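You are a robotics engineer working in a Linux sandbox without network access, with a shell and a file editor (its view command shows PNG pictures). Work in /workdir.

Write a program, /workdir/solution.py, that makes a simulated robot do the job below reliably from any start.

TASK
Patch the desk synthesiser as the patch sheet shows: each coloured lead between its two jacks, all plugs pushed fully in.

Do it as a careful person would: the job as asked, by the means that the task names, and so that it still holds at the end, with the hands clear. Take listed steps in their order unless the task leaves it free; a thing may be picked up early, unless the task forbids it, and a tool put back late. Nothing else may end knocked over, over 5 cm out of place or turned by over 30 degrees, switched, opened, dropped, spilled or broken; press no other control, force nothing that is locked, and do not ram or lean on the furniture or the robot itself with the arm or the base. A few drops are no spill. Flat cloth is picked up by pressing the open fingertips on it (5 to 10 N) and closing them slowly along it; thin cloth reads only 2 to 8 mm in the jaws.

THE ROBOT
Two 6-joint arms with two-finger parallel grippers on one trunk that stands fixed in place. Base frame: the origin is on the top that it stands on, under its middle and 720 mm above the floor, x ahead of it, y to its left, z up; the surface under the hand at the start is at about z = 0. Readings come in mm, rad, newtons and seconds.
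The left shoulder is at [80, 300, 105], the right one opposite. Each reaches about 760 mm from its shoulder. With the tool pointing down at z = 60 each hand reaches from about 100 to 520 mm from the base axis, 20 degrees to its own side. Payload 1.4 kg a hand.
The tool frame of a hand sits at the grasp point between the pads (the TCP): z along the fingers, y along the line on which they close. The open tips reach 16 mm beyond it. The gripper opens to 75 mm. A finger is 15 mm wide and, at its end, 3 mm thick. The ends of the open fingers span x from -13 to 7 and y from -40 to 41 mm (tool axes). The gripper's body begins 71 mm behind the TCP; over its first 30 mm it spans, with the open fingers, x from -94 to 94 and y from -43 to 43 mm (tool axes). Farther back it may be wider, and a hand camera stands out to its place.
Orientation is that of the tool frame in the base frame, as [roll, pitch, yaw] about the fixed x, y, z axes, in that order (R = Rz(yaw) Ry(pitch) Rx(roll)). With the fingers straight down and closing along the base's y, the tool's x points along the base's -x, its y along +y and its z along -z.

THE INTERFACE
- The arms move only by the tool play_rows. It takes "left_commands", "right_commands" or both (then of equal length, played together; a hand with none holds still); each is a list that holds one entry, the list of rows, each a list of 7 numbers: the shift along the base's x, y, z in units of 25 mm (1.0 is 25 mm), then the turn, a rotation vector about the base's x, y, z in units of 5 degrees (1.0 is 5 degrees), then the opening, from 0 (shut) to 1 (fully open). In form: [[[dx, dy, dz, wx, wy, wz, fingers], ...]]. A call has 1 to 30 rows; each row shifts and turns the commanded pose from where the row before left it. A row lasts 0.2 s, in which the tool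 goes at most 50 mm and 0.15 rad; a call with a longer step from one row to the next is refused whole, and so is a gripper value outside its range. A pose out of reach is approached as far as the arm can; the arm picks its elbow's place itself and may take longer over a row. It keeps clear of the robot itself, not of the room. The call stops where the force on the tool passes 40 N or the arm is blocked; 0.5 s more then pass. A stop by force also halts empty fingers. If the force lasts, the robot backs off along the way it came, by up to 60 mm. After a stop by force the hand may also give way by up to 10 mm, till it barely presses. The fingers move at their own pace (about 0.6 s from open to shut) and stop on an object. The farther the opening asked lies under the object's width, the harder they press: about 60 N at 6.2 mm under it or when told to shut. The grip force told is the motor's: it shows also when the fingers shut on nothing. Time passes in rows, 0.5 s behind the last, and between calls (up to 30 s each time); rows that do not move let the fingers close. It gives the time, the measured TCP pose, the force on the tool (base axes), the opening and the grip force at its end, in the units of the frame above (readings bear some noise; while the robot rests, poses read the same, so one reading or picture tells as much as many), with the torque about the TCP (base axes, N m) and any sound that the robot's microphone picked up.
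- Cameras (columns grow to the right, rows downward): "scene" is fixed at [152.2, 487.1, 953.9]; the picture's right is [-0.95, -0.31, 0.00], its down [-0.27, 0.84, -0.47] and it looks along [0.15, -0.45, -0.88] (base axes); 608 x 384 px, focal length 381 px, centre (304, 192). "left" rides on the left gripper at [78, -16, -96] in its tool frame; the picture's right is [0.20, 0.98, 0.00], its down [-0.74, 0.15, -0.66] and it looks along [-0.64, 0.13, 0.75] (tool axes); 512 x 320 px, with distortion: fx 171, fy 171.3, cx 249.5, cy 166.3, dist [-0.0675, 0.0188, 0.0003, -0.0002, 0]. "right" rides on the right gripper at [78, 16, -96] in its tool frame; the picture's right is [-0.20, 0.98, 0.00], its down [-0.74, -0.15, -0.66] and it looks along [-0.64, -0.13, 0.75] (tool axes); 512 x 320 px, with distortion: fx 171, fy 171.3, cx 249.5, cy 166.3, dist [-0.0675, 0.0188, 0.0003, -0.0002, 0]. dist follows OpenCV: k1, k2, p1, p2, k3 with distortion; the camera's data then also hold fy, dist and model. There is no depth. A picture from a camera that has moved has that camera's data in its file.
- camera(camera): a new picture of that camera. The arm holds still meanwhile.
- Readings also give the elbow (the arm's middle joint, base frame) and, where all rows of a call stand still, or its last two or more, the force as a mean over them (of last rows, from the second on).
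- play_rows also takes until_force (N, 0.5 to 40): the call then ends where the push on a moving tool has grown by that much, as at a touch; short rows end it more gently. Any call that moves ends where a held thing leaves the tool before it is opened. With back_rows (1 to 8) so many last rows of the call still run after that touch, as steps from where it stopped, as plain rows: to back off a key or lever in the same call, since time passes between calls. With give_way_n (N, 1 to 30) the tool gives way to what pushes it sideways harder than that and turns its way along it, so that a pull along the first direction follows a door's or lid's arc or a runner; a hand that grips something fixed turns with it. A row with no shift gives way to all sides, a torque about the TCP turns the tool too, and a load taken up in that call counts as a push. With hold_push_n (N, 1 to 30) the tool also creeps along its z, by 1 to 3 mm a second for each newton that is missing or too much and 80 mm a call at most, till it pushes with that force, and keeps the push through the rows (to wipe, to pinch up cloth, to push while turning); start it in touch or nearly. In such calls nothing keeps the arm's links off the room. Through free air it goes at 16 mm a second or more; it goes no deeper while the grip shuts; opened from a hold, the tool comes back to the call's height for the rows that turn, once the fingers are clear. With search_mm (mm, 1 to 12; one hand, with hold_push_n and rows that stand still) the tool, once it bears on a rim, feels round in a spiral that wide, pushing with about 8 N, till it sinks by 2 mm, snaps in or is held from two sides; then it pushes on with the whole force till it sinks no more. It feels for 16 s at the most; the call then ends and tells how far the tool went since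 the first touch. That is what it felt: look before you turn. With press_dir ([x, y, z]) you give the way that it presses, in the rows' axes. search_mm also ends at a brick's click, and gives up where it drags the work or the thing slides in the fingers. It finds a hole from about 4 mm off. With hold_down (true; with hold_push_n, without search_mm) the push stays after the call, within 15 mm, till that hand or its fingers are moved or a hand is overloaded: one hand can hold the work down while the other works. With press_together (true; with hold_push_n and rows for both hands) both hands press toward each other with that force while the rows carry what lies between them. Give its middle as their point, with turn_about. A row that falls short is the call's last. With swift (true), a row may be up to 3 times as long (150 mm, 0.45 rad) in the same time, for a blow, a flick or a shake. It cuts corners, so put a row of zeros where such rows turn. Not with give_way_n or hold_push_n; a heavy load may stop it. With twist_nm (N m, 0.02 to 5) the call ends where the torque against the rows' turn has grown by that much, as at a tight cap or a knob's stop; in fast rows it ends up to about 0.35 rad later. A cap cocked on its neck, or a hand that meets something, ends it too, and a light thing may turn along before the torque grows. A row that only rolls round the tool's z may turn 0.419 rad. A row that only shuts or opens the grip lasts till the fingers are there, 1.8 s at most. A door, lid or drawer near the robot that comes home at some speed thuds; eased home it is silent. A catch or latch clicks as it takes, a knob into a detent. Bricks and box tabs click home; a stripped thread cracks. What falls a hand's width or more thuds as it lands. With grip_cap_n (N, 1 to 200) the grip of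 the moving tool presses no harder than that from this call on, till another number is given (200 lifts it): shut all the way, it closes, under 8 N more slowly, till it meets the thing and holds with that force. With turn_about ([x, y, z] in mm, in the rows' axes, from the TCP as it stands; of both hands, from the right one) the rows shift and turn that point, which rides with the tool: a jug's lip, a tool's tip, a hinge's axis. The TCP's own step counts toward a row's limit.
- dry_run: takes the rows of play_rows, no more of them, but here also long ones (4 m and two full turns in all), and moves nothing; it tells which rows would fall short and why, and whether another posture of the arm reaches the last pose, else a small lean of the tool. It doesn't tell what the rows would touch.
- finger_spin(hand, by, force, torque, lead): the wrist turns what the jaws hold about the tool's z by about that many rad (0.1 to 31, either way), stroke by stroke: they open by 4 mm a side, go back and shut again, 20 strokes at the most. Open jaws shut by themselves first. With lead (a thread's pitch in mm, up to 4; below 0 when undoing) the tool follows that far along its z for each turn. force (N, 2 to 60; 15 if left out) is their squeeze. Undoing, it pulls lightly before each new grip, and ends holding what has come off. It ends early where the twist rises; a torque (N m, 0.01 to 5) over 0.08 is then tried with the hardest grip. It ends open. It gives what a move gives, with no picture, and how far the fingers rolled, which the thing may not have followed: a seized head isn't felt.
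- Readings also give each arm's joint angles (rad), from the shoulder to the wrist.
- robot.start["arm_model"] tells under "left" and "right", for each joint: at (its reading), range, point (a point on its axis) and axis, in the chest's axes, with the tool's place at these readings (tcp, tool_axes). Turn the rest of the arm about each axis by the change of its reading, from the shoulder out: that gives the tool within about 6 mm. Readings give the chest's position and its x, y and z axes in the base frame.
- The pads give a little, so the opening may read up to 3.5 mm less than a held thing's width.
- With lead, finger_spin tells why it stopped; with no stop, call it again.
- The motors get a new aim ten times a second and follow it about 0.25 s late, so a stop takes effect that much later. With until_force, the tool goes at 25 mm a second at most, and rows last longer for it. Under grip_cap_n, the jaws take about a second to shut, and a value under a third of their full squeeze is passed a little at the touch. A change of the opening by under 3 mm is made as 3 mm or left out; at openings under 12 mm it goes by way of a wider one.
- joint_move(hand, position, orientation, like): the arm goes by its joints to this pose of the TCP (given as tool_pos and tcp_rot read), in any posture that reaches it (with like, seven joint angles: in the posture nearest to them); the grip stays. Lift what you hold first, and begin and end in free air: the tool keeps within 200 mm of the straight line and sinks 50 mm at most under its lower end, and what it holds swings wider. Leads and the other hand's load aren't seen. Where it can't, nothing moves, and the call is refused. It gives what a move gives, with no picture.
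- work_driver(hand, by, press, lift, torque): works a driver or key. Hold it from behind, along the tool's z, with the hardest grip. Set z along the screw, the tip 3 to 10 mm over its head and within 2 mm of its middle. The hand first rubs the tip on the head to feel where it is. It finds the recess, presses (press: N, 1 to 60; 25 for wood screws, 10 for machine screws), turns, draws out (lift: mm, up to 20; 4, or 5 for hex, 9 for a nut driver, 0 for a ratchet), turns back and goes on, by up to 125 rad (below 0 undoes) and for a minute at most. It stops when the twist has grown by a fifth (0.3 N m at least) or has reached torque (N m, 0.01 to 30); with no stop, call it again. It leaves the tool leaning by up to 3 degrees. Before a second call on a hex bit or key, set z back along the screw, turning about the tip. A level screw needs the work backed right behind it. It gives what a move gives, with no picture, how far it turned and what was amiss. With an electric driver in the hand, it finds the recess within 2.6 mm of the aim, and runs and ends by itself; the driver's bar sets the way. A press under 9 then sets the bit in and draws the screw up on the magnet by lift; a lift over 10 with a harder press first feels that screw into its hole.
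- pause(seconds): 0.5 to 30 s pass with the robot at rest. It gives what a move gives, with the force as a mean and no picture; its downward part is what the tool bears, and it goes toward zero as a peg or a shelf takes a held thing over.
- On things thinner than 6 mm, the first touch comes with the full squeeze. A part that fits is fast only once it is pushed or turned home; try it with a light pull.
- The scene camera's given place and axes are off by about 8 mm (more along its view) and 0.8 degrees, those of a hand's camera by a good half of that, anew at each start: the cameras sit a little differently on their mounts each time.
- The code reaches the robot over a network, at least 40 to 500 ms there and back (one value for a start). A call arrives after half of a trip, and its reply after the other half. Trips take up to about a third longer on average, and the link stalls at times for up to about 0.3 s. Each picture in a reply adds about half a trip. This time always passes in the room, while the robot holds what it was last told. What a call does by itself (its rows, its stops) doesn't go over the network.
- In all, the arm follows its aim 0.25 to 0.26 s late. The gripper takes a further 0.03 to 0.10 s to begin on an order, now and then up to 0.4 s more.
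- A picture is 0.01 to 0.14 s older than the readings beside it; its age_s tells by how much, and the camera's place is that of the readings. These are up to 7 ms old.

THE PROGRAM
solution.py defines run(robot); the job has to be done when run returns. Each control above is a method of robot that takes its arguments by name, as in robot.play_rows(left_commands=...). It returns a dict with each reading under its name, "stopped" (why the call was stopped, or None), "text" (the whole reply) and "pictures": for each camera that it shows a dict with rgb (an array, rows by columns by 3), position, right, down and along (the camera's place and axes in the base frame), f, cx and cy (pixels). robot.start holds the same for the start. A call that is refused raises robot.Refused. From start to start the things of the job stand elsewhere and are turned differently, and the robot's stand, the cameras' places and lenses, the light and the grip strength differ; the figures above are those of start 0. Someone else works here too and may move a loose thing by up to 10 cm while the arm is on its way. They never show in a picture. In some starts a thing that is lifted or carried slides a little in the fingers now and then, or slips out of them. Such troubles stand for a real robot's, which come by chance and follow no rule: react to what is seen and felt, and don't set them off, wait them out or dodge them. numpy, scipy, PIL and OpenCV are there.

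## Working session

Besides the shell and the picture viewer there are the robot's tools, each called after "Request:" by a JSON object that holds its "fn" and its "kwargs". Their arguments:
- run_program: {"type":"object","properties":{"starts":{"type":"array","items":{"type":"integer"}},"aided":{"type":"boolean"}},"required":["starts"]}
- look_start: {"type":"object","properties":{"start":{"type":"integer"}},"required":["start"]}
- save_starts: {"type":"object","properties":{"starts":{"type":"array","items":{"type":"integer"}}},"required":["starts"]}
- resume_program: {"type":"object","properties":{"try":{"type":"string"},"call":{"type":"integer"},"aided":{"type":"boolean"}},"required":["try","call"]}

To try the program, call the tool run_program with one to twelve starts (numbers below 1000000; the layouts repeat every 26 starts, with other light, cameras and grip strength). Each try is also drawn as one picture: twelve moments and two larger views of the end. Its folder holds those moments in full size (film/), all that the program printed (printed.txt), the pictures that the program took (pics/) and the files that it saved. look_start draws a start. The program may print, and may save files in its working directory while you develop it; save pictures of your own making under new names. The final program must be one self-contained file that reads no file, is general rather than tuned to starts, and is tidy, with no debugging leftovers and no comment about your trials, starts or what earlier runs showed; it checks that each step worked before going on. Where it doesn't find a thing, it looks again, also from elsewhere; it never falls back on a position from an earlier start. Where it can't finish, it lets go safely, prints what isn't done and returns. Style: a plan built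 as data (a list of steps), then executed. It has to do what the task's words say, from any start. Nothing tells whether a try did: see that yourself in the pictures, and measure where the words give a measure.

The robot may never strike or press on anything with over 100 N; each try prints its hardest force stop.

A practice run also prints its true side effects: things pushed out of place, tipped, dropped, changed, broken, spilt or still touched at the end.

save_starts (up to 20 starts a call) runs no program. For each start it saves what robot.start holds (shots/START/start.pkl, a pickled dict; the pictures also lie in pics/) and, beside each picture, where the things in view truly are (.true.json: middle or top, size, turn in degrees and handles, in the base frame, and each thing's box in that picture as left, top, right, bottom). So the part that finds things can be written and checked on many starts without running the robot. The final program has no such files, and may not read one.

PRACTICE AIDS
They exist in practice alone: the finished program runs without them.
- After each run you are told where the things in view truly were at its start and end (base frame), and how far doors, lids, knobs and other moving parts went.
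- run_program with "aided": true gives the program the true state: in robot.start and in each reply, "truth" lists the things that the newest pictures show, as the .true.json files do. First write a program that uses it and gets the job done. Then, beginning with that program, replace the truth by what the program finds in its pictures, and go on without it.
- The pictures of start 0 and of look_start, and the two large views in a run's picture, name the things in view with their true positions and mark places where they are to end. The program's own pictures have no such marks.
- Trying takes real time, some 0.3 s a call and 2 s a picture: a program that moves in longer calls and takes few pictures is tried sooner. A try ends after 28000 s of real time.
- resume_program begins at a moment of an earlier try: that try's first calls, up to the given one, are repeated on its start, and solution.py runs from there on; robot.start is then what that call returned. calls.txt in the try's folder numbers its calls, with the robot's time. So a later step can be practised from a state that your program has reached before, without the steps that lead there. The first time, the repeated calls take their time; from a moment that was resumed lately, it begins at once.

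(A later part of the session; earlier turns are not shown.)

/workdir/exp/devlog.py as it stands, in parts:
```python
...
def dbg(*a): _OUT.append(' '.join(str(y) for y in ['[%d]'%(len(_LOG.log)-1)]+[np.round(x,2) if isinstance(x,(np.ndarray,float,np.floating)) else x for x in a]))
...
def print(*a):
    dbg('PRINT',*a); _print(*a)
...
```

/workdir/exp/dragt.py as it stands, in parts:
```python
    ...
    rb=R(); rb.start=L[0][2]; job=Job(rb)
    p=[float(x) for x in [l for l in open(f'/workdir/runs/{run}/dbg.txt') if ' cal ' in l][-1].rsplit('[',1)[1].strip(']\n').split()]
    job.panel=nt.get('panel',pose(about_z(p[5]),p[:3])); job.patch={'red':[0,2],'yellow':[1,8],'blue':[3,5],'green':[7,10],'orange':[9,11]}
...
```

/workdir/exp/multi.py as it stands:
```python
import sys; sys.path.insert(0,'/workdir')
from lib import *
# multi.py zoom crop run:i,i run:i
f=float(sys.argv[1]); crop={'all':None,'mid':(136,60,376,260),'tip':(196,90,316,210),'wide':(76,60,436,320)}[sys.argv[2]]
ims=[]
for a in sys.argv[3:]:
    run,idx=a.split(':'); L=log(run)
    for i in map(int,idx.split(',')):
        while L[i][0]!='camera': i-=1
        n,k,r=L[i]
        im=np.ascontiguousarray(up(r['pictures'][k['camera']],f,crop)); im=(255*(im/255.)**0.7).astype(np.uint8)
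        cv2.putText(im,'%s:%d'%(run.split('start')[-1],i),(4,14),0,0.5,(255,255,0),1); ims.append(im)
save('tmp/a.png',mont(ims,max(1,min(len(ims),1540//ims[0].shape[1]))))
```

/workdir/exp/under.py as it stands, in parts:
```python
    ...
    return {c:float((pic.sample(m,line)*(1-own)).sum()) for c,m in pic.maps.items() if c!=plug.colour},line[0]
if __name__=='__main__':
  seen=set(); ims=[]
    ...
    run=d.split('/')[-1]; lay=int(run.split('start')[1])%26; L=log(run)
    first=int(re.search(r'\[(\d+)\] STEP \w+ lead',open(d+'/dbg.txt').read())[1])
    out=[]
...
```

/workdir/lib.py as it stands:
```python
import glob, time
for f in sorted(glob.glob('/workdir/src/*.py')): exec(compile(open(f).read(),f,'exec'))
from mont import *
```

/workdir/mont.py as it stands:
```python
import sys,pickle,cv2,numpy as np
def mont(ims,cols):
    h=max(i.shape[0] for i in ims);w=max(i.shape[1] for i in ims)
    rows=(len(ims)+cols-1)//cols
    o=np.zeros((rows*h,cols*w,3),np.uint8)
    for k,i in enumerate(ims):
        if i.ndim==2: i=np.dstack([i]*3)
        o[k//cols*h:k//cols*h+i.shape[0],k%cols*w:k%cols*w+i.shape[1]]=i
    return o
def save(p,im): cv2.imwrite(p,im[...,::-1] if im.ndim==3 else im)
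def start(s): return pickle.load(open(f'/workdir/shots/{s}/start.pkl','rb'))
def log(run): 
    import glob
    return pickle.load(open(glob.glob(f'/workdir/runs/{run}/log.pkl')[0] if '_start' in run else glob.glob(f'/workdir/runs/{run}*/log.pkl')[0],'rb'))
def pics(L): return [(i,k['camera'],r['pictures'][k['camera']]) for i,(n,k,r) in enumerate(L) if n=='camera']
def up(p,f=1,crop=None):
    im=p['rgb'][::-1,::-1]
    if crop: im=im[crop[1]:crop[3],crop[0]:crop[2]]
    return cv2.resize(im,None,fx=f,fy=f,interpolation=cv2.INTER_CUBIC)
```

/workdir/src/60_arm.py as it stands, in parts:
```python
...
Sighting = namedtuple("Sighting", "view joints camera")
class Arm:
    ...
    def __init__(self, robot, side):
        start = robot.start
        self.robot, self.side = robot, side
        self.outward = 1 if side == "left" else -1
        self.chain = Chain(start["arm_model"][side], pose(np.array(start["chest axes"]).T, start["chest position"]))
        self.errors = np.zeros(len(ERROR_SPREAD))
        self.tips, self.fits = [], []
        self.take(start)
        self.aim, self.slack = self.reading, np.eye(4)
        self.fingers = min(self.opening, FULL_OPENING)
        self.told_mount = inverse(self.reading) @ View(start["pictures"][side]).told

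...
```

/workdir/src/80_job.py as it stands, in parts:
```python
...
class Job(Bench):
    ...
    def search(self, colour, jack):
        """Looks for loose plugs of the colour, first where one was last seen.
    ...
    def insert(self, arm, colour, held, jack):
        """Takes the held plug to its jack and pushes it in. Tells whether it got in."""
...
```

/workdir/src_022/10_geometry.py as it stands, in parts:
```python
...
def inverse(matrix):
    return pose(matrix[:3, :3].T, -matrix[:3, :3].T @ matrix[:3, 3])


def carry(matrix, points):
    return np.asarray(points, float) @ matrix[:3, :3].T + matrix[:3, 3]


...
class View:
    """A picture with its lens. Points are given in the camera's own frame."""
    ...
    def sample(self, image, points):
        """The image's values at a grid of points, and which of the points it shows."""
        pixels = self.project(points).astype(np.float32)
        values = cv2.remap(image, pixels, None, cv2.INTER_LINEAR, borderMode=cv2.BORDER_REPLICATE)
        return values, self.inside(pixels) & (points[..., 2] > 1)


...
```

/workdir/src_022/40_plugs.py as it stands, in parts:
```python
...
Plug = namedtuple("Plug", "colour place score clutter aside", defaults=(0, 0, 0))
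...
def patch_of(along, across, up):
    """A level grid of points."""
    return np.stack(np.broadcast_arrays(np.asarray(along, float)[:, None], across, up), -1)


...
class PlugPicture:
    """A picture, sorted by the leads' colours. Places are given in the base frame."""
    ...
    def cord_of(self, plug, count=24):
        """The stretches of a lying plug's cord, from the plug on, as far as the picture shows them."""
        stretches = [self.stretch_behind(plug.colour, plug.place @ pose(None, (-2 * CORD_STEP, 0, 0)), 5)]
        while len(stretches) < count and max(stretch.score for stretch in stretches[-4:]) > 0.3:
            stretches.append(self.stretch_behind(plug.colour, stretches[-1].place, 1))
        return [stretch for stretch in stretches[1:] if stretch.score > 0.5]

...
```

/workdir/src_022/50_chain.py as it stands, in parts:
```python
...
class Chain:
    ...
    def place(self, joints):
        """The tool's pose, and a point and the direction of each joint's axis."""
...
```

View /workdir/tmp/a.png

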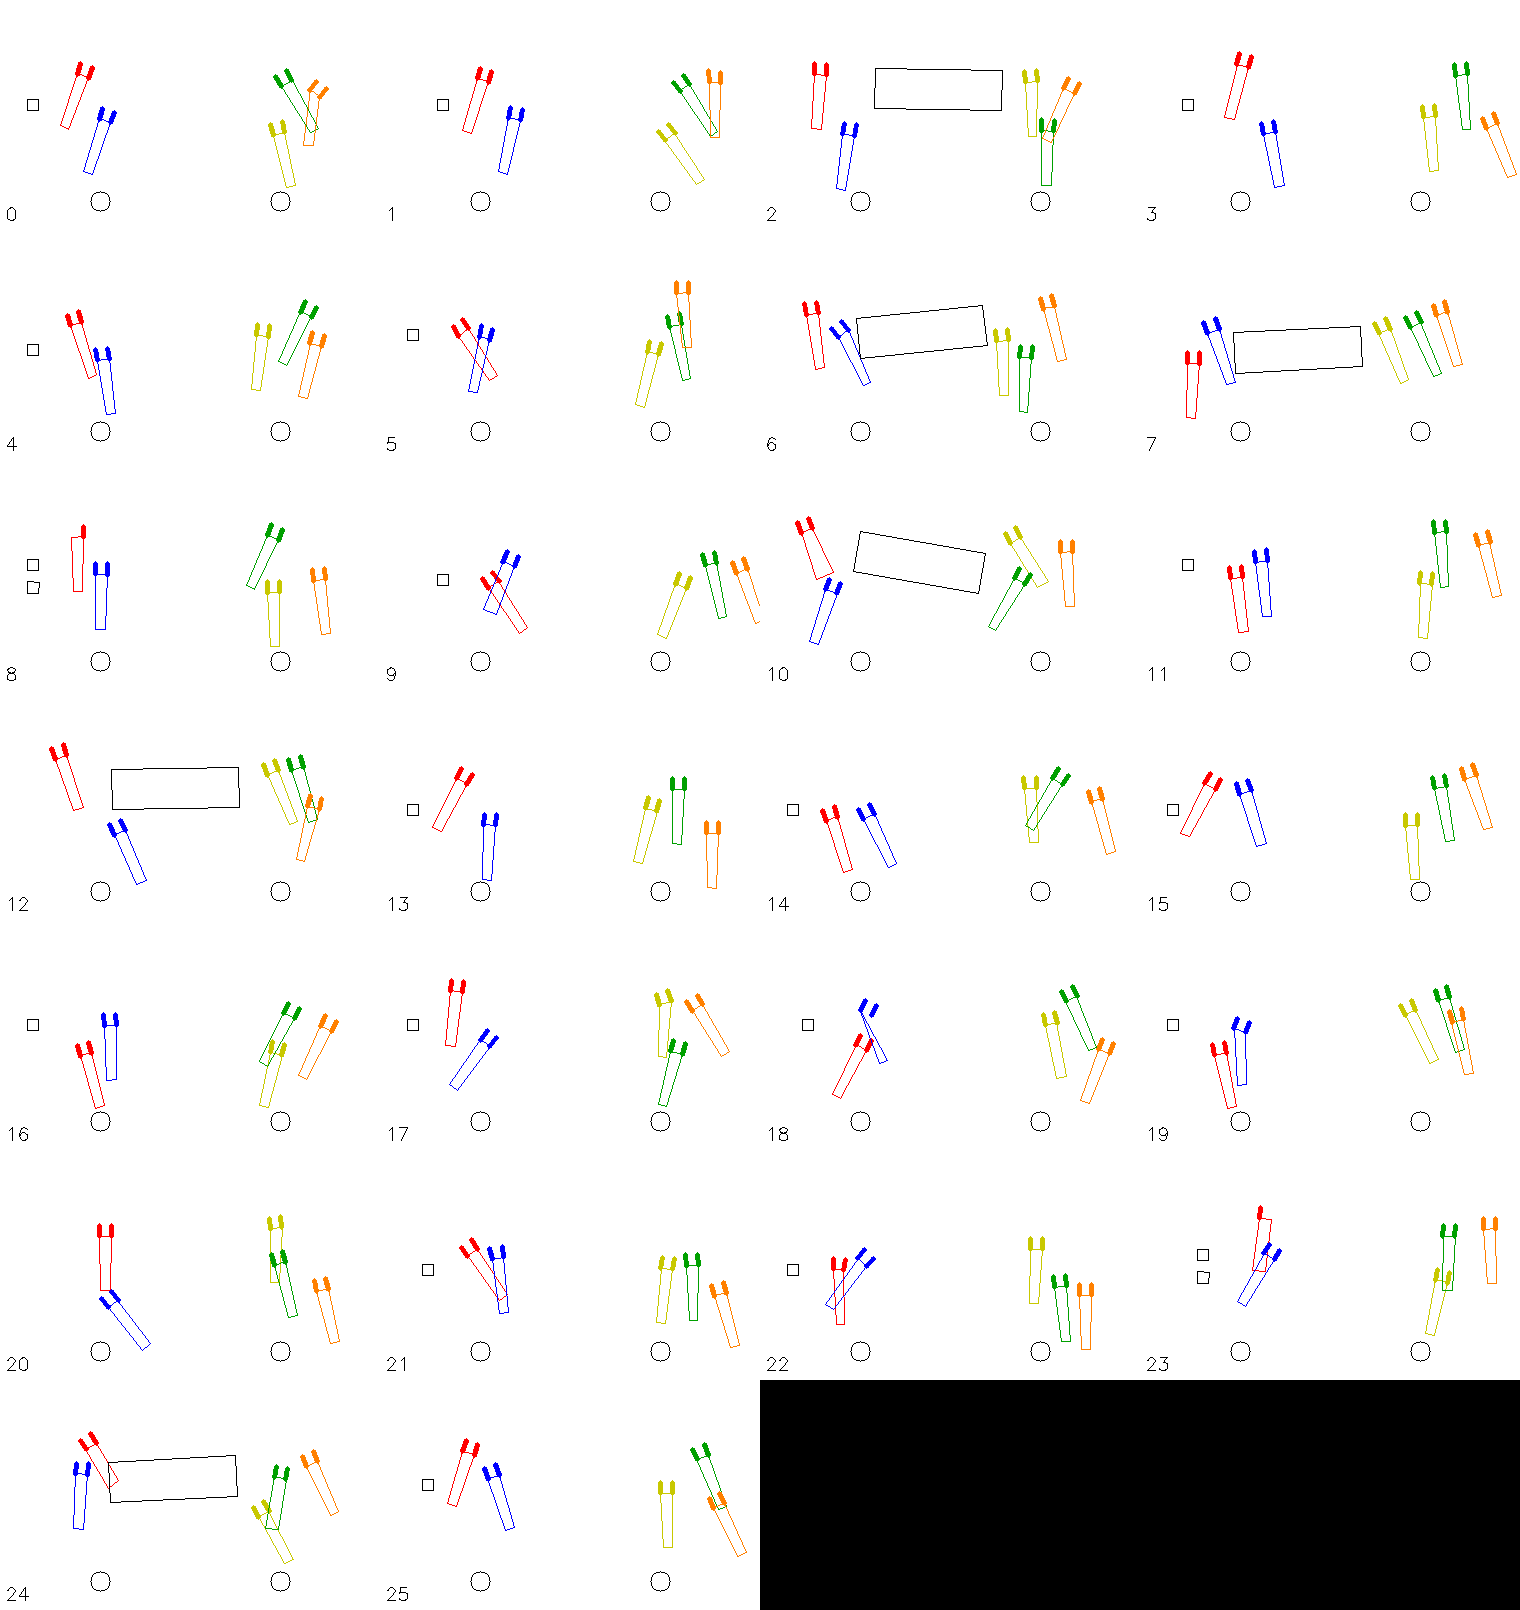

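```bash
cd /workdir && cat > exp/sweeps.py <<'E'
import sys,glob,re; sys.path.insert(0,'/workdir')
from lib import *
out={}
for d in sorted(g for a in sys.argv[1:] for g in glob.glob(f'/workdir/runs/{a}*')):
    run=d.split('/')[-1]; lay=int(run.split('start')[1])%26
    try: L=log(run)
    except Exception: continue
    txt=open(d+'/dbg.txt').read()
    steps=[(int(a),b) for a,b in re.findall(r'\[(\d+)\] STEP (\w+) lead',txt)]
    first={}
    for i,c in steps: first.setdefault(c,i)
    init={}; at={}
    for i,(n,k,r) in enumerate(L):
        for c in first:
            ps=[np.array(t['centre'][:2]) for t in r.get('truth') or [] if t['name']==c+' plug']
            if len(ps)==2 and c not in init: init[c]=ps
    s=''
    for c,i0 in first.items():
        nxt=min([i for i,cc in steps if i>i0 and cc!=c]+[len(L)-20])
        # positions at first pick
        tk=[int(a) for a in re.findall(r'\[(\d+)\] (?:touch)',txt) if int(a)>i0]
        ps=[]
        for i in range(i0,(tk[0] if tk else i0)+1):
            q=[np.array(t['centre'][:2]) for t in L[i][2].get('truth') or [] if t['name']==c+' plug']
            if len(q)>=len(ps): ps=q
        mv=max([min(np.linalg.norm(p-q) for q in init[c]) for p in ps] or [-1]) if c in init else -1
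        s+=' %s%s/%d%s'%(c[0],('~%d'%mv if mv>25 else ''),nxt-i0,'?' if len(ps)<2 else '')
    out.setdefault(lay,[]).append('%-12s%s  total %d %s'%(run,s,len(L),'' if 'is patched' in txt else 'FAIL'))
for lay in sorted(out):
    for l in out[lay]: print('%2d'%lay,l)
E
python3 exp/sweeps.py 019 020 021 022 023
```

```text
 0 020_start0   b/44 y/46 g/60 r/45 o/58  total 318 
 0 022_start52  b/44 y/49 g/53 r/47 o/47  total 319 
 1 022_start53  y/46 b/48 g/49 r/72 o/52  total 338 
 2 021_start28  b/44 y/51 r/47 o/59 g~74/71  total 349 
 3 022_start55  b/54 y/57 r/72 g/49 o/42  total 338 
 4 020_start4   y/65 r/42 o/54 g/42 b/42  total 310 
 4 022_start56  b/54 y/50 r/72 o/47 g/49  total 337 
 5 021_start31  y/72 b/77 g/47 r~93/56 o~205/124  total 439 
 5 022_start31  y/66 b/56 g/48 r~95/55 o~223/52  total 340 
 6 022_start58  y/55 g/46 b/71 r/57 o/57  total 351 
 7 019_start7    total 42 FAIL
 7 020_start7   y/51 r/103 b/57 g/46 o/61  total 779 FAIL
 7 021_start33  y/49 r/112 b/57 g/47 o/43  total 373 
 7 023_start59  y/77 r/48 b/66 g/48 o/62  total 416 FAIL
 7 023_start85  y/78 r/50 b/69 g/57 o/61  total 421 FAIL
 8 020_start8   y/44 b/54 g/57 o/163 r/61  total 547 
 8 021_start34  y/46 b/56 g/292 o/45 r/113  total 617 
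 8 022_start34  y/46 b/66 g/61 o/60 r/49  total 347 
 9 022_start61  y/47 b/50 r/48 g/55 o/41  total 305 
10 020_start10  r/44 o/49 b/139 y/93 g~68/566  total 967 FAIL
10 021_start36  b/76 y/100 r/132 o/50 g~226/195  total 923 FAIL
10 022_start36  b/44 y/121 r/46 o/56 g~139/75  total 418 
11 023_start63  y/46 b/51 r/46 g/55 o/53  total 316 
12 021_start38  b/44 y/59 g/65 o~317/52 r/51  total 348 
12 023_start64  b/45 y/53 g/52 o~305/56 r/42  total 333 
13 020_start13  b/44 y/53 g/42 r/45 o/59  total 331 
13 023_start65  b/47 y/53 g/47 r/57 o/44  total 317 
14 023_start66  b/45 y/60 r/47 g~170/78 o/57  total 356 
15 023_start67  y/55 b/50 g/49 r/48 o/45  total 312 
16 020_start16  b/43 r/99 g/55 o/57 y/39  total 357 
16 023_start68  b/44 r/53 g/55 o/67 y/45  total 328 
17 020_start17  b/42 g/46 o/51 y~32/46 r/51  total 301 
17 023_start69  b/53 g/65 y/53 o/56 r/43  total 335 
18 021_start44  y/50 b/48 r/44 g/60 o/68  total 334 
18 023_start70  y/51 b/56 r/44 g/56 o/66  total 337 
19 020_start19  b/56 y/45 r/46 g/47 o~348/50  total 309 
19 023_start71  b/45 y/59 r/47 g/62 o~292/599  total 877 FAIL
20 020_start20  r/51 y/62 o/42 b/272 g/42  total 532 
20 021_start46  b/46 r/44 y/68 o/47 g/41  total 321 
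21 023_start73  y/57 b/47 g/73 o/57 r~295/353  total 651 FAIL
22 020_start22  b/57 y/48 g/42 r~118/61 o/42  total 314 
22 021_start48  b/44 y/50 g/44 r~73/71 o/44  total 317 
23 021_start49  b/45 y/48 g/56 r~199/142 o/84  total 525 
23 022_start49  b/62 y/47 g/45 r~204/76 o/54  total 348 
24 021_start50  y/91 b/70 g~395/144 r/63 o/65  total 511 
24 022_start50  y/48 b/58 g~330/77 r/72 o/46  total 368 
25 020_start25  y/47 b/45 r/44 g/47 o~315/134  total 381 
25 021_start51  y/56 b/187 r/99 o/58 g~230/72  total 536 
25 022_start51  y/49 b/48 r/44 o/69 g~232/51  total 325 
```

```bash
cd /workdir && cat > exp/top.py <<'E'
import sys,glob,re; sys.path.insert(0,'/workdir')
from lib import *
def survey_pics(run):
    L=log(run); txt=open(f'/workdir/runs/{run}/dbg.txt').read()
    first=int(re.search(r'\[(\d+)\] STEP \w+ lead',txt)[1])
    for i in range(first+1):
        nt=dict(L[i][2].get('notes',[])).get('plugs')
        if nt: yield i,PlugPicture(Sighting(View(L[i][2]['pictures'][L[i][1]['camera']]),None,nt['camera'])),[Plug(*p) for p in nt['found']],L[i][1]['camera']
def topdown(pic,side):
    s=1 if side=='left' else -1
    xs=np.arange(560,100,-1.0); ys=np.arange(560,160,-1.0) if s>0 else np.arange(-160,-560,-1.0)
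    desk=patch_of(xs,ys,3)
    rgb=np.dstack([pic.sample(pic.view.rgb[...,c].astype(np.float32),desk) for c in range(3)])
    return (255*(rgb/255.)**0.7).astype(np.uint8)
if __name__=='__main__':
    ims=[]
    for a in sys.argv[1:]:
        run,side=a.split(':')
        for i,pic,found,cam in survey_pics(run):
            if cam[0]==side:
                im=np.ascontiguousarray(topdown(pic,cam)); cv2.putText(im,'%d:%d'%(int(run.split('start')[1])%26,i),(4,14),0,0.5,(255,255,0),1); ims.append(im); break
    save('tmp/a.png',mont(ims,4))
E
python3 exp/top.py 022_start31:l 022_start31:r 023_start64:r 023_start66:r 023_start71:r 023_start73:l 022_start49:l 022_start50:r 022_start51:r 023_start68:r 021_start46:r 022_start36:r
```

```text
(no output)
```

View /workdir/tmp/a.png

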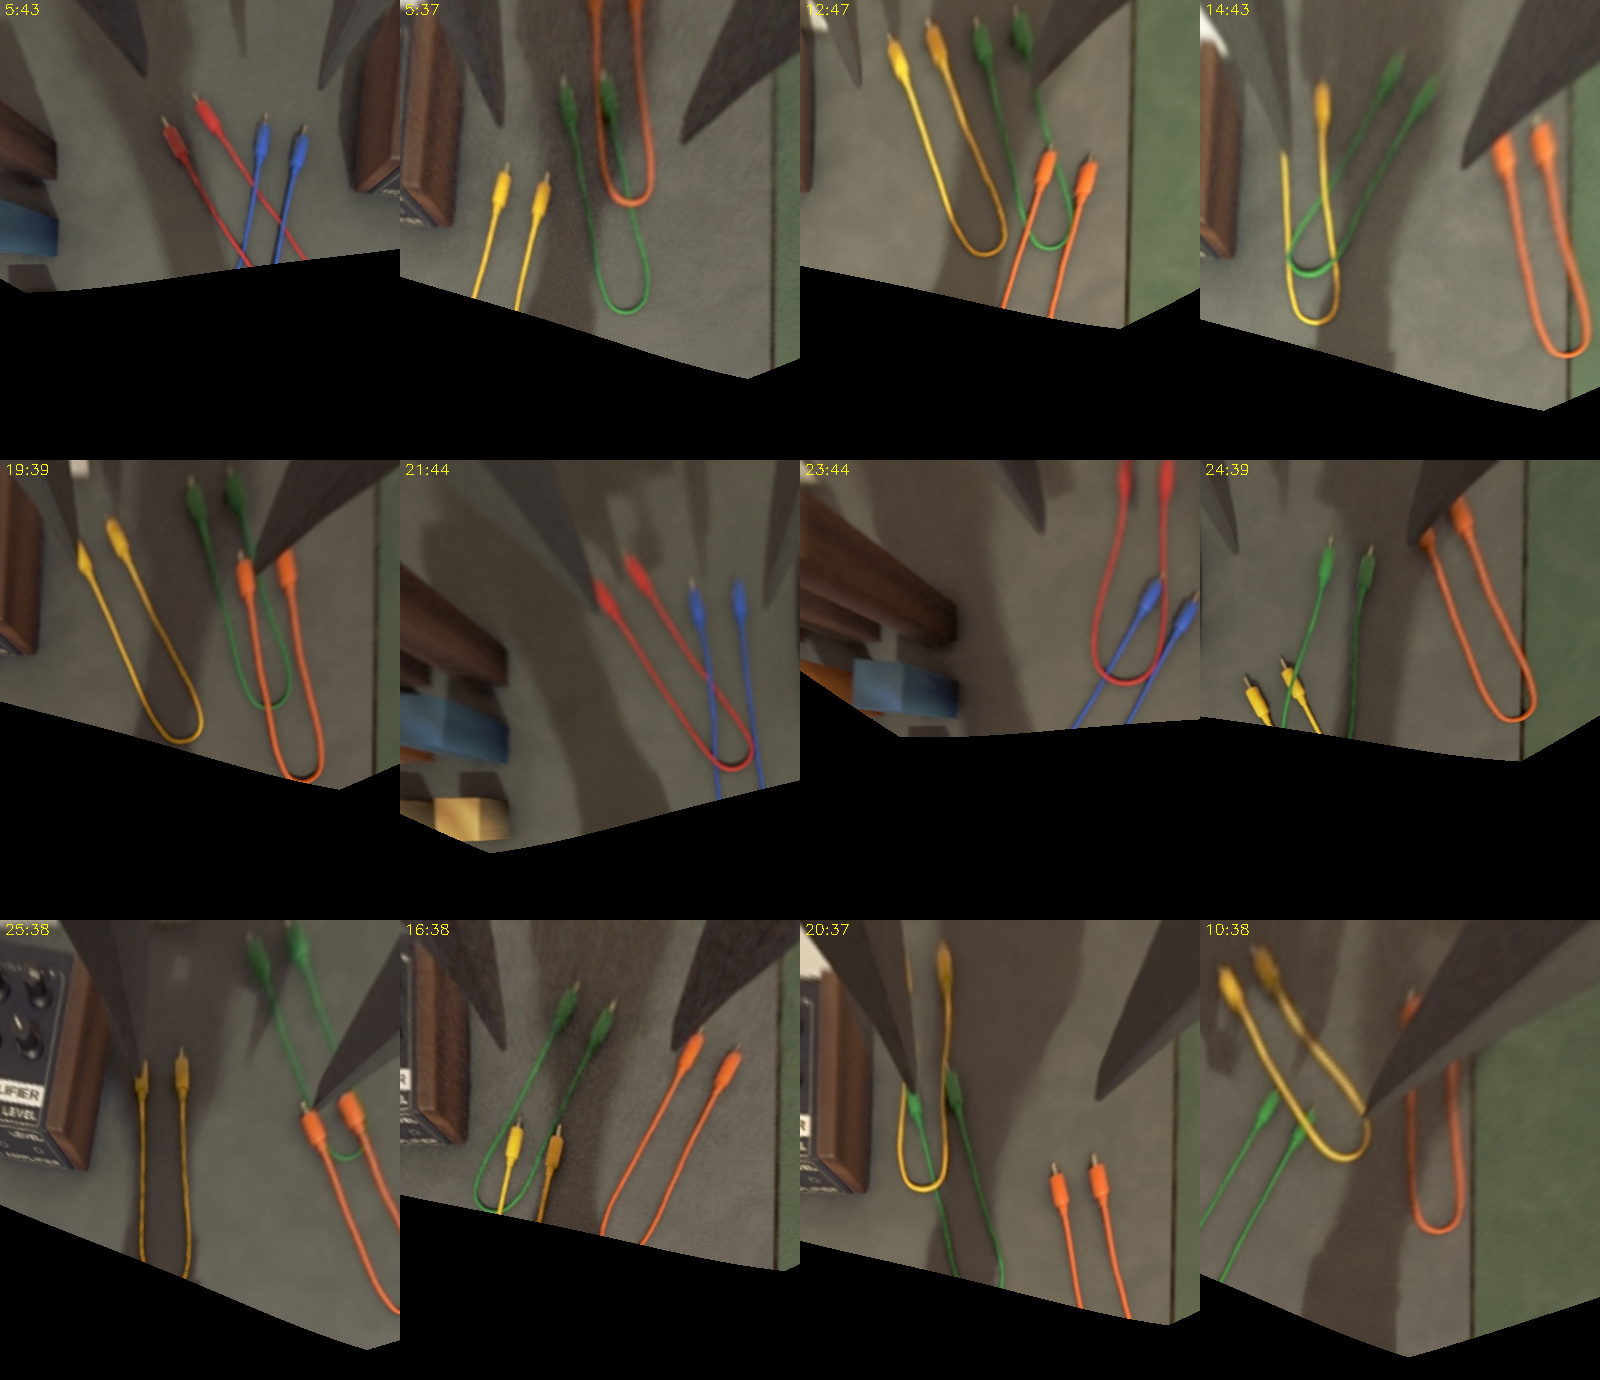

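```bash
cd /workdir && cat > exp/far.py <<'E'
import sys,glob,re; sys.path.insert(0,'/workdir')
from lib import *
for d in sorted(g for a in sys.argv[1:] for g in glob.glob(f'/workdir/runs/{a}*')):
    run=d.split('/')[-1]; L=log(run)
    for i,(n,k,r) in enumerate(L):
        nt=dict(r.get('notes',[])).get('plugs')
        if not nt: continue
        pic=None
        for p in nt['found']:
            p=Plug(*p); sw=abs(carry(inverse(nt['panel']),p.place[:3,3])[1])
            if sw<370: continue
            pic=pic or PlugPicture(Sighting(View(r['pictures'][k['camera']]),None,nt['camera']))
            tr=[math.dist(t['centre'][:2],p.place[:2,3]) for t in r.get('truth') or [] if t['name']==p.colour+' plug']
            sc=sorted([s.score for s in pic.cord_of(p,6)])[::-1]+[0,0,0]
            print('TRUE ' if min(tr+[99])<22 else 'false',run,i,p.colour,'sw %d sc %.2f cl %.2f cord %.2f %.2f %.2f'%(sw,p.score,p.clutter,*sc[:3]),np.round(p.place[:2,3]),flush=True)
E
python3 exp/far.py 021 022 023 > tmp/far.txt; grep -c TRUE tmp/far.txt; grep TRUE tmp/far.txt | sort -k13 -n | head -14; grep TRUE tmp/far.txt | sort -k6 -n | tail -3; echo; grep -c false tmp/far.txt; grep false tmp/far.txt | sort -k12 -n -r | head -40
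```

```text
449
TRUE  021_start28 178 red sw 380 sc 0.80 cl 0.01 cord 0.00 0.00 0.00 [450. 420.]
TRUE  021_start33 334 orange sw 409 sc 0.90 cl 0.00 cord 0.00 0.00 0.00 [ 344. -299.]
TRUE  021_start36 262 red sw 378 sc 0.96 cl 0.01 cord 0.00 0.00 0.00 [470. 481.]
TRUE  021_start36 391 orange sw 391 sc 0.96 cl 0.00 cord 0.00 0.00 0.00 [ 294. -270.]
TRUE  021_start36 426 green sw 406 sc 0.72 cl 1.11 cord 0.00 0.00 0.00 [ 129. -237.]
TRUE  021_start36 426 green sw 435 sc 0.76 cl 0.05 cord 0.57 0.00 0.00 [ 126. -266.]
TRUE  021_start36 456 green sw 406 sc 0.73 cl 1.12 cord 0.00 0.00 0.00 [ 129. -237.]
TRUE  021_start36 456 green sw 435 sc 0.75 cl 0.09 cord 0.51 0.00 0.00 [ 127. -266.]
TRUE  021_start36 486 green sw 406 sc 0.71 cl 1.06 cord 0.00 0.00 0.00 [ 129. -237.]
TRUE  021_start36 486 green sw 435 sc 0.75 cl 0.06 cord 0.53 0.00 0.00 [ 127. -267.]
TRUE  021_start36 526 green sw 406 sc 0.71 cl 1.15 cord 0.00 0.00 0.00 [ 129. -237.]
TRUE  021_start36 526 green sw 435 sc 0.74 cl 0.06 cord 0.51 0.00 0.00 [ 127. -266.]
TRUE  021_start36 556 green sw 406 sc 0.69 cl 1.16 cord 0.00 0.00 0.00 [ 129. -237.]
TRUE  021_start36 556 green sw 435 sc 0.75 cl 0.07 cord 0.00 0.00 0.00 [ 127. -266.]
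TRUE  023_start66 43 orange sw 504 sc 0.91 cl 0.25 cord 0.69 0.69 0.67 [ 415. -499.]
TRUE  023_start85 39 orange sw 504 sc 0.77 cl 0.23 cord 0.65 0.64 0.63 [ 489. -385.]
TRUE  023_start66 45 orange sw 505 sc 0.93 cl 0.04 cord 0.99 0.99 0.98 [ 414. -500.]

48
false 022_start55 44 orange sw 624 sc 0.76 cl 2.89 cord 1.00 0.78 0.00 [347. 575.]
false 021_start49 44 orange sw 612 sc 0.69 cl 0.98 cord 1.00 0.91 0.90 [335. 525.]
false 021_start34 489 red sw 382 sc 0.96 cl 0.04 cord 1.00 1.00 1.00 [496. 402.]
false 021_start31 43 orange sw 622 sc 0.77 cl 2.13 cord 1.00 0.66 0.61 [343. 624.]
false 023_start63 39 orange sw 462 sc 0.70 cl 0.00 cord 0.99 0.98 0.98 [ 452. -497.]
false 022_start58 39 orange sw 451 sc 0.79 cl 0.07 cord 0.98 0.98 0.98 [ 481. -354.]
false 021_start36 38 orange sw 467 sc 0.67 cl 0.00 cord 0.95 0.95 0.94 [ 371. -368.]
false 023_start59 38 orange sw 473 sc 0.75 cl 0.01 cord 0.94 0.92 0.89 [ 433. -358.]
false 023_start71 349 orange sw 586 sc 0.82 cl 0.00 cord 0.89 0.84 0.81 [321. 605.]
false 021_start33 39 orange sw 474 sc 0.71 cl 0.04 cord 0.88 0.84 0.80 [ 429. -358.]
false 022_start36 38 orange sw 503 sc 0.72 cl 0.00 cord 0.78 0.76 0.75 [ 397. -408.]
false 021_start36 44 blue sw 491 sc 0.70 cl 2.82 cord 0.75 0.65 0.00 [315. 617.]
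false 022_start36 44 blue sw 491 sc 0.72 cl 2.82 cord 0.69 0.65 0.00 [314. 618.]
false 023_start59 38 orange sw 508 sc 0.79 cl 0.01 cord 0.66 0.65 0.64 [ 469. -390.]
false 021_start46 78 blue sw 532 sc 0.85 cl 0.00 cord 0.66 0.00 0.00 [245. 519.]
false 023_start59 192 blue sw 517 sc 0.74 cl 2.82 cord 0.65 0.00 0.00 [257. 624.]
false 022_start36 56 red sw 375 sc 0.87 cl 0.00 cord 0.65 0.64 0.64 [527. 461.]
false 021_start36 52 yellow sw 370 sc 0.65 cl 1.35 cord 0.56 0.54 0.00 [ 360. -267.]
false 023_start71 808 orange sw 605 sc 0.70 cl 2.85 cord 0.00 0.00 0.00 [363. 622.]
false 023_start71 808 orange sw 541 sc 0.65 cl 2.17 cord 0.00 0.00 0.00 [253. 564.]
false 023_start71 700 orange sw 605 sc 0.72 cl 2.86 cord 0.00 0.00 0.00 [363. 622.]
false 023_start71 609 orange sw 605 sc 0.70 cl 2.85 cord 0.00 0.00 0.00 [363. 622.]
false 023_start71 45 orange sw 602 sc 0.80 cl 2.28 cord 0.00 0.00 0.00 [349. 620.]
false 023_start71 435 orange sw 604 sc 0.69 cl 2.85 cord 0.00 0.00 0.00 [365. 621.]
false 023_start71 435 orange sw 538 sc 0.65 cl 2.31 cord 0.00 0.00 0.00 [254. 561.]
false 023_start71 380 orange sw 603 sc 0.71 cl 2.85 cord 0.00 0.00 0.00 [364. 620.]
false 023_start71 371 orange sw 551 sc 0.65 cl 2.04 cord 0.00 0.00 0.00 [267. 572.]
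false 023_start71 369 orange sw 541 sc 0.66 cl 2.29 cord 0.00 0.00 0.00 [253. 564.]
false 023_start71 291 orange sw 602 sc 0.79 cl 2.64 cord 0.00 0.00 0.00 [349. 619.]
false 023_start66 49 orange sw 601 sc 0.75 cl 3.03 cord 0.00 0.00 0.00 [288. 617.]
false 023_start65 49 yellow sw 627 sc 0.67 cl 0.19 cord 0.00 0.00 0.00 [219. 622.]
false 023_start65 49 yellow sw 565 sc 0.73 cl 2.34 cord 0.00 0.00 0.00 [212. 560.]
false 023_start63 45 yellow sw 546 sc 0.71 cl 2.25 cord 0.00 0.00 0.00 [249. 510.]
false 023_start59 192 blue sw 508 sc 0.78 cl 2.80 cord 0.00 0.00 0.00 [273. 616.]
false 022_start61 44 yellow sw 555 sc 0.72 cl 0.88 cord 0.00 0.00 0.00 [196. 452.]
false 022_start55 68 blue sw 506 sc 0.65 cl 2.83 cord 0.00 0.00 0.00 [318. 459.]
false 022_start49 44 orange sw 604 sc 0.75 cl 1.37 cord 0.00 0.00 0.00 [340. 516.]
false 022_start36 44 blue sw 485 sc 0.75 cl 2.80 cord 0.00 0.00 0.00 [326. 609.]
false 022_start34 45 yellow sw 538 sc 0.67 cl 1.30 cord 0.00 0.00 0.00 [241. 544.]
false 022_start31 43 orange sw 623 sc 0.77 cl 1.88 cord 0.00 0.00 0.00 [342. 624.]
```

```bash
cd /workdir && grep TRUE tmp/far.txt | awk '$6>430{print $2,$4,$6,$8}' | awk '{k=$1" "$2; a[k]=a[k]" "$4"@"$3} END{for(k in a) print k,a[k]}' | sort | cut -c1-200; python3 exp/multi.py 1 all 023_start71:349,45 021_start46:78 021_start31:43 022_start55:44 023_start59:192
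```

```text
021_start28 orange  0.95@464 0.95@464 0.94@463 0.97@464 0.95@456 0.97@457
021_start33 orange  0.94@503 0.94@464 0.96@465 0.95@503
021_start34 orange  0.96@454 0.97@437 0.95@433 0.96@434
021_start36 green  0.76@435 0.75@435 0.75@435 0.74@435 0.75@435 0.74@435 0.78@445
021_start36 orange  0.95@490 0.93@450 0.96@471 0.96@433
021_start38 orange  0.96@483 0.96@444 0.95@486 0.94@445 0.97@481
021_start44 orange  0.94@487 0.93@448 0.96@486 0.95@448 0.97@447 0.96@486
021_start46 orange  0.95@440 0.65@438 0.94@443 0.96@440 0.96@433 0.96@433
021_start48 orange  0.96@469 0.97@470 0.96@448 0.97@449
021_start49 orange  0.95@435 0.88@433 0.97@436
021_start50 orange  0.95@479 0.78@446 0.95@440 0.95@478 0.97@476 0.96@439
021_start51 orange  0.95@458 0.95@458 0.97@458
022_start34 orange  0.96@453 0.97@453 0.95@436 0.96@436
022_start36 orange  0.94@451 0.94@491 0.96@488 0.96@450
022_start49 orange  0.94@435 0.90@433 0.96@434
022_start50 orange  0.94@479 0.86@446 0.95@441 0.95@479 0.97@477 0.96@439
022_start51 orange  0.95@458 0.95@458 0.97@457
022_start52 orange  0.95@445 0.96@444
022_start55 orange  0.96@460 0.96@496 0.97@495 0.96@459
022_start56 orange  0.95@461 0.96@460 0.96@461
022_start58 orange  0.95@447 0.95@445
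022_start61 orange  0.95@452 0.94@491 0.95@451 0.95@489 0.97@490 0.97@452
023_start59 orange  0.94@502 0.93@463 0.96@464 0.95@503
023_start63 orange  0.94@497 0.95@494 0.95@455 0.97@494 0.96@455
023_start64 orange  0.95@484 0.95@444 0.94@444 0.82@485 0.97@482 0.96@482
023_start65 orange  0.96@494 0.96@454 0.81@495 0.70@455 0.97@453 0.97@493 0.96@438 0.97@438
023_start66 orange  0.92@466 0.91@504 0.93@505 0.93@467 0.95@503 0.94@465
023_start67 orange  0.92@485 0.91@448 0.94@483 0.93@444 0.96@444 0.96@484
023_start68 orange  0.95@473 0.94@436 0.96@435 0.96@472 0.96@437 0.96@474
023_start70 orange  0.95@446 0.95@485 0.96@484 0.96@445 0.97@485 0.96@446
023_start71 orange  0.95@454 0.95@454 0.96@443 0.96@443
023_start73 orange  0.96@455 0.97@455 0.96@449 0.97@451
023_start85 orange  0.77@504 0.94@502 0.94@462 0.96@463 0.95@502
```

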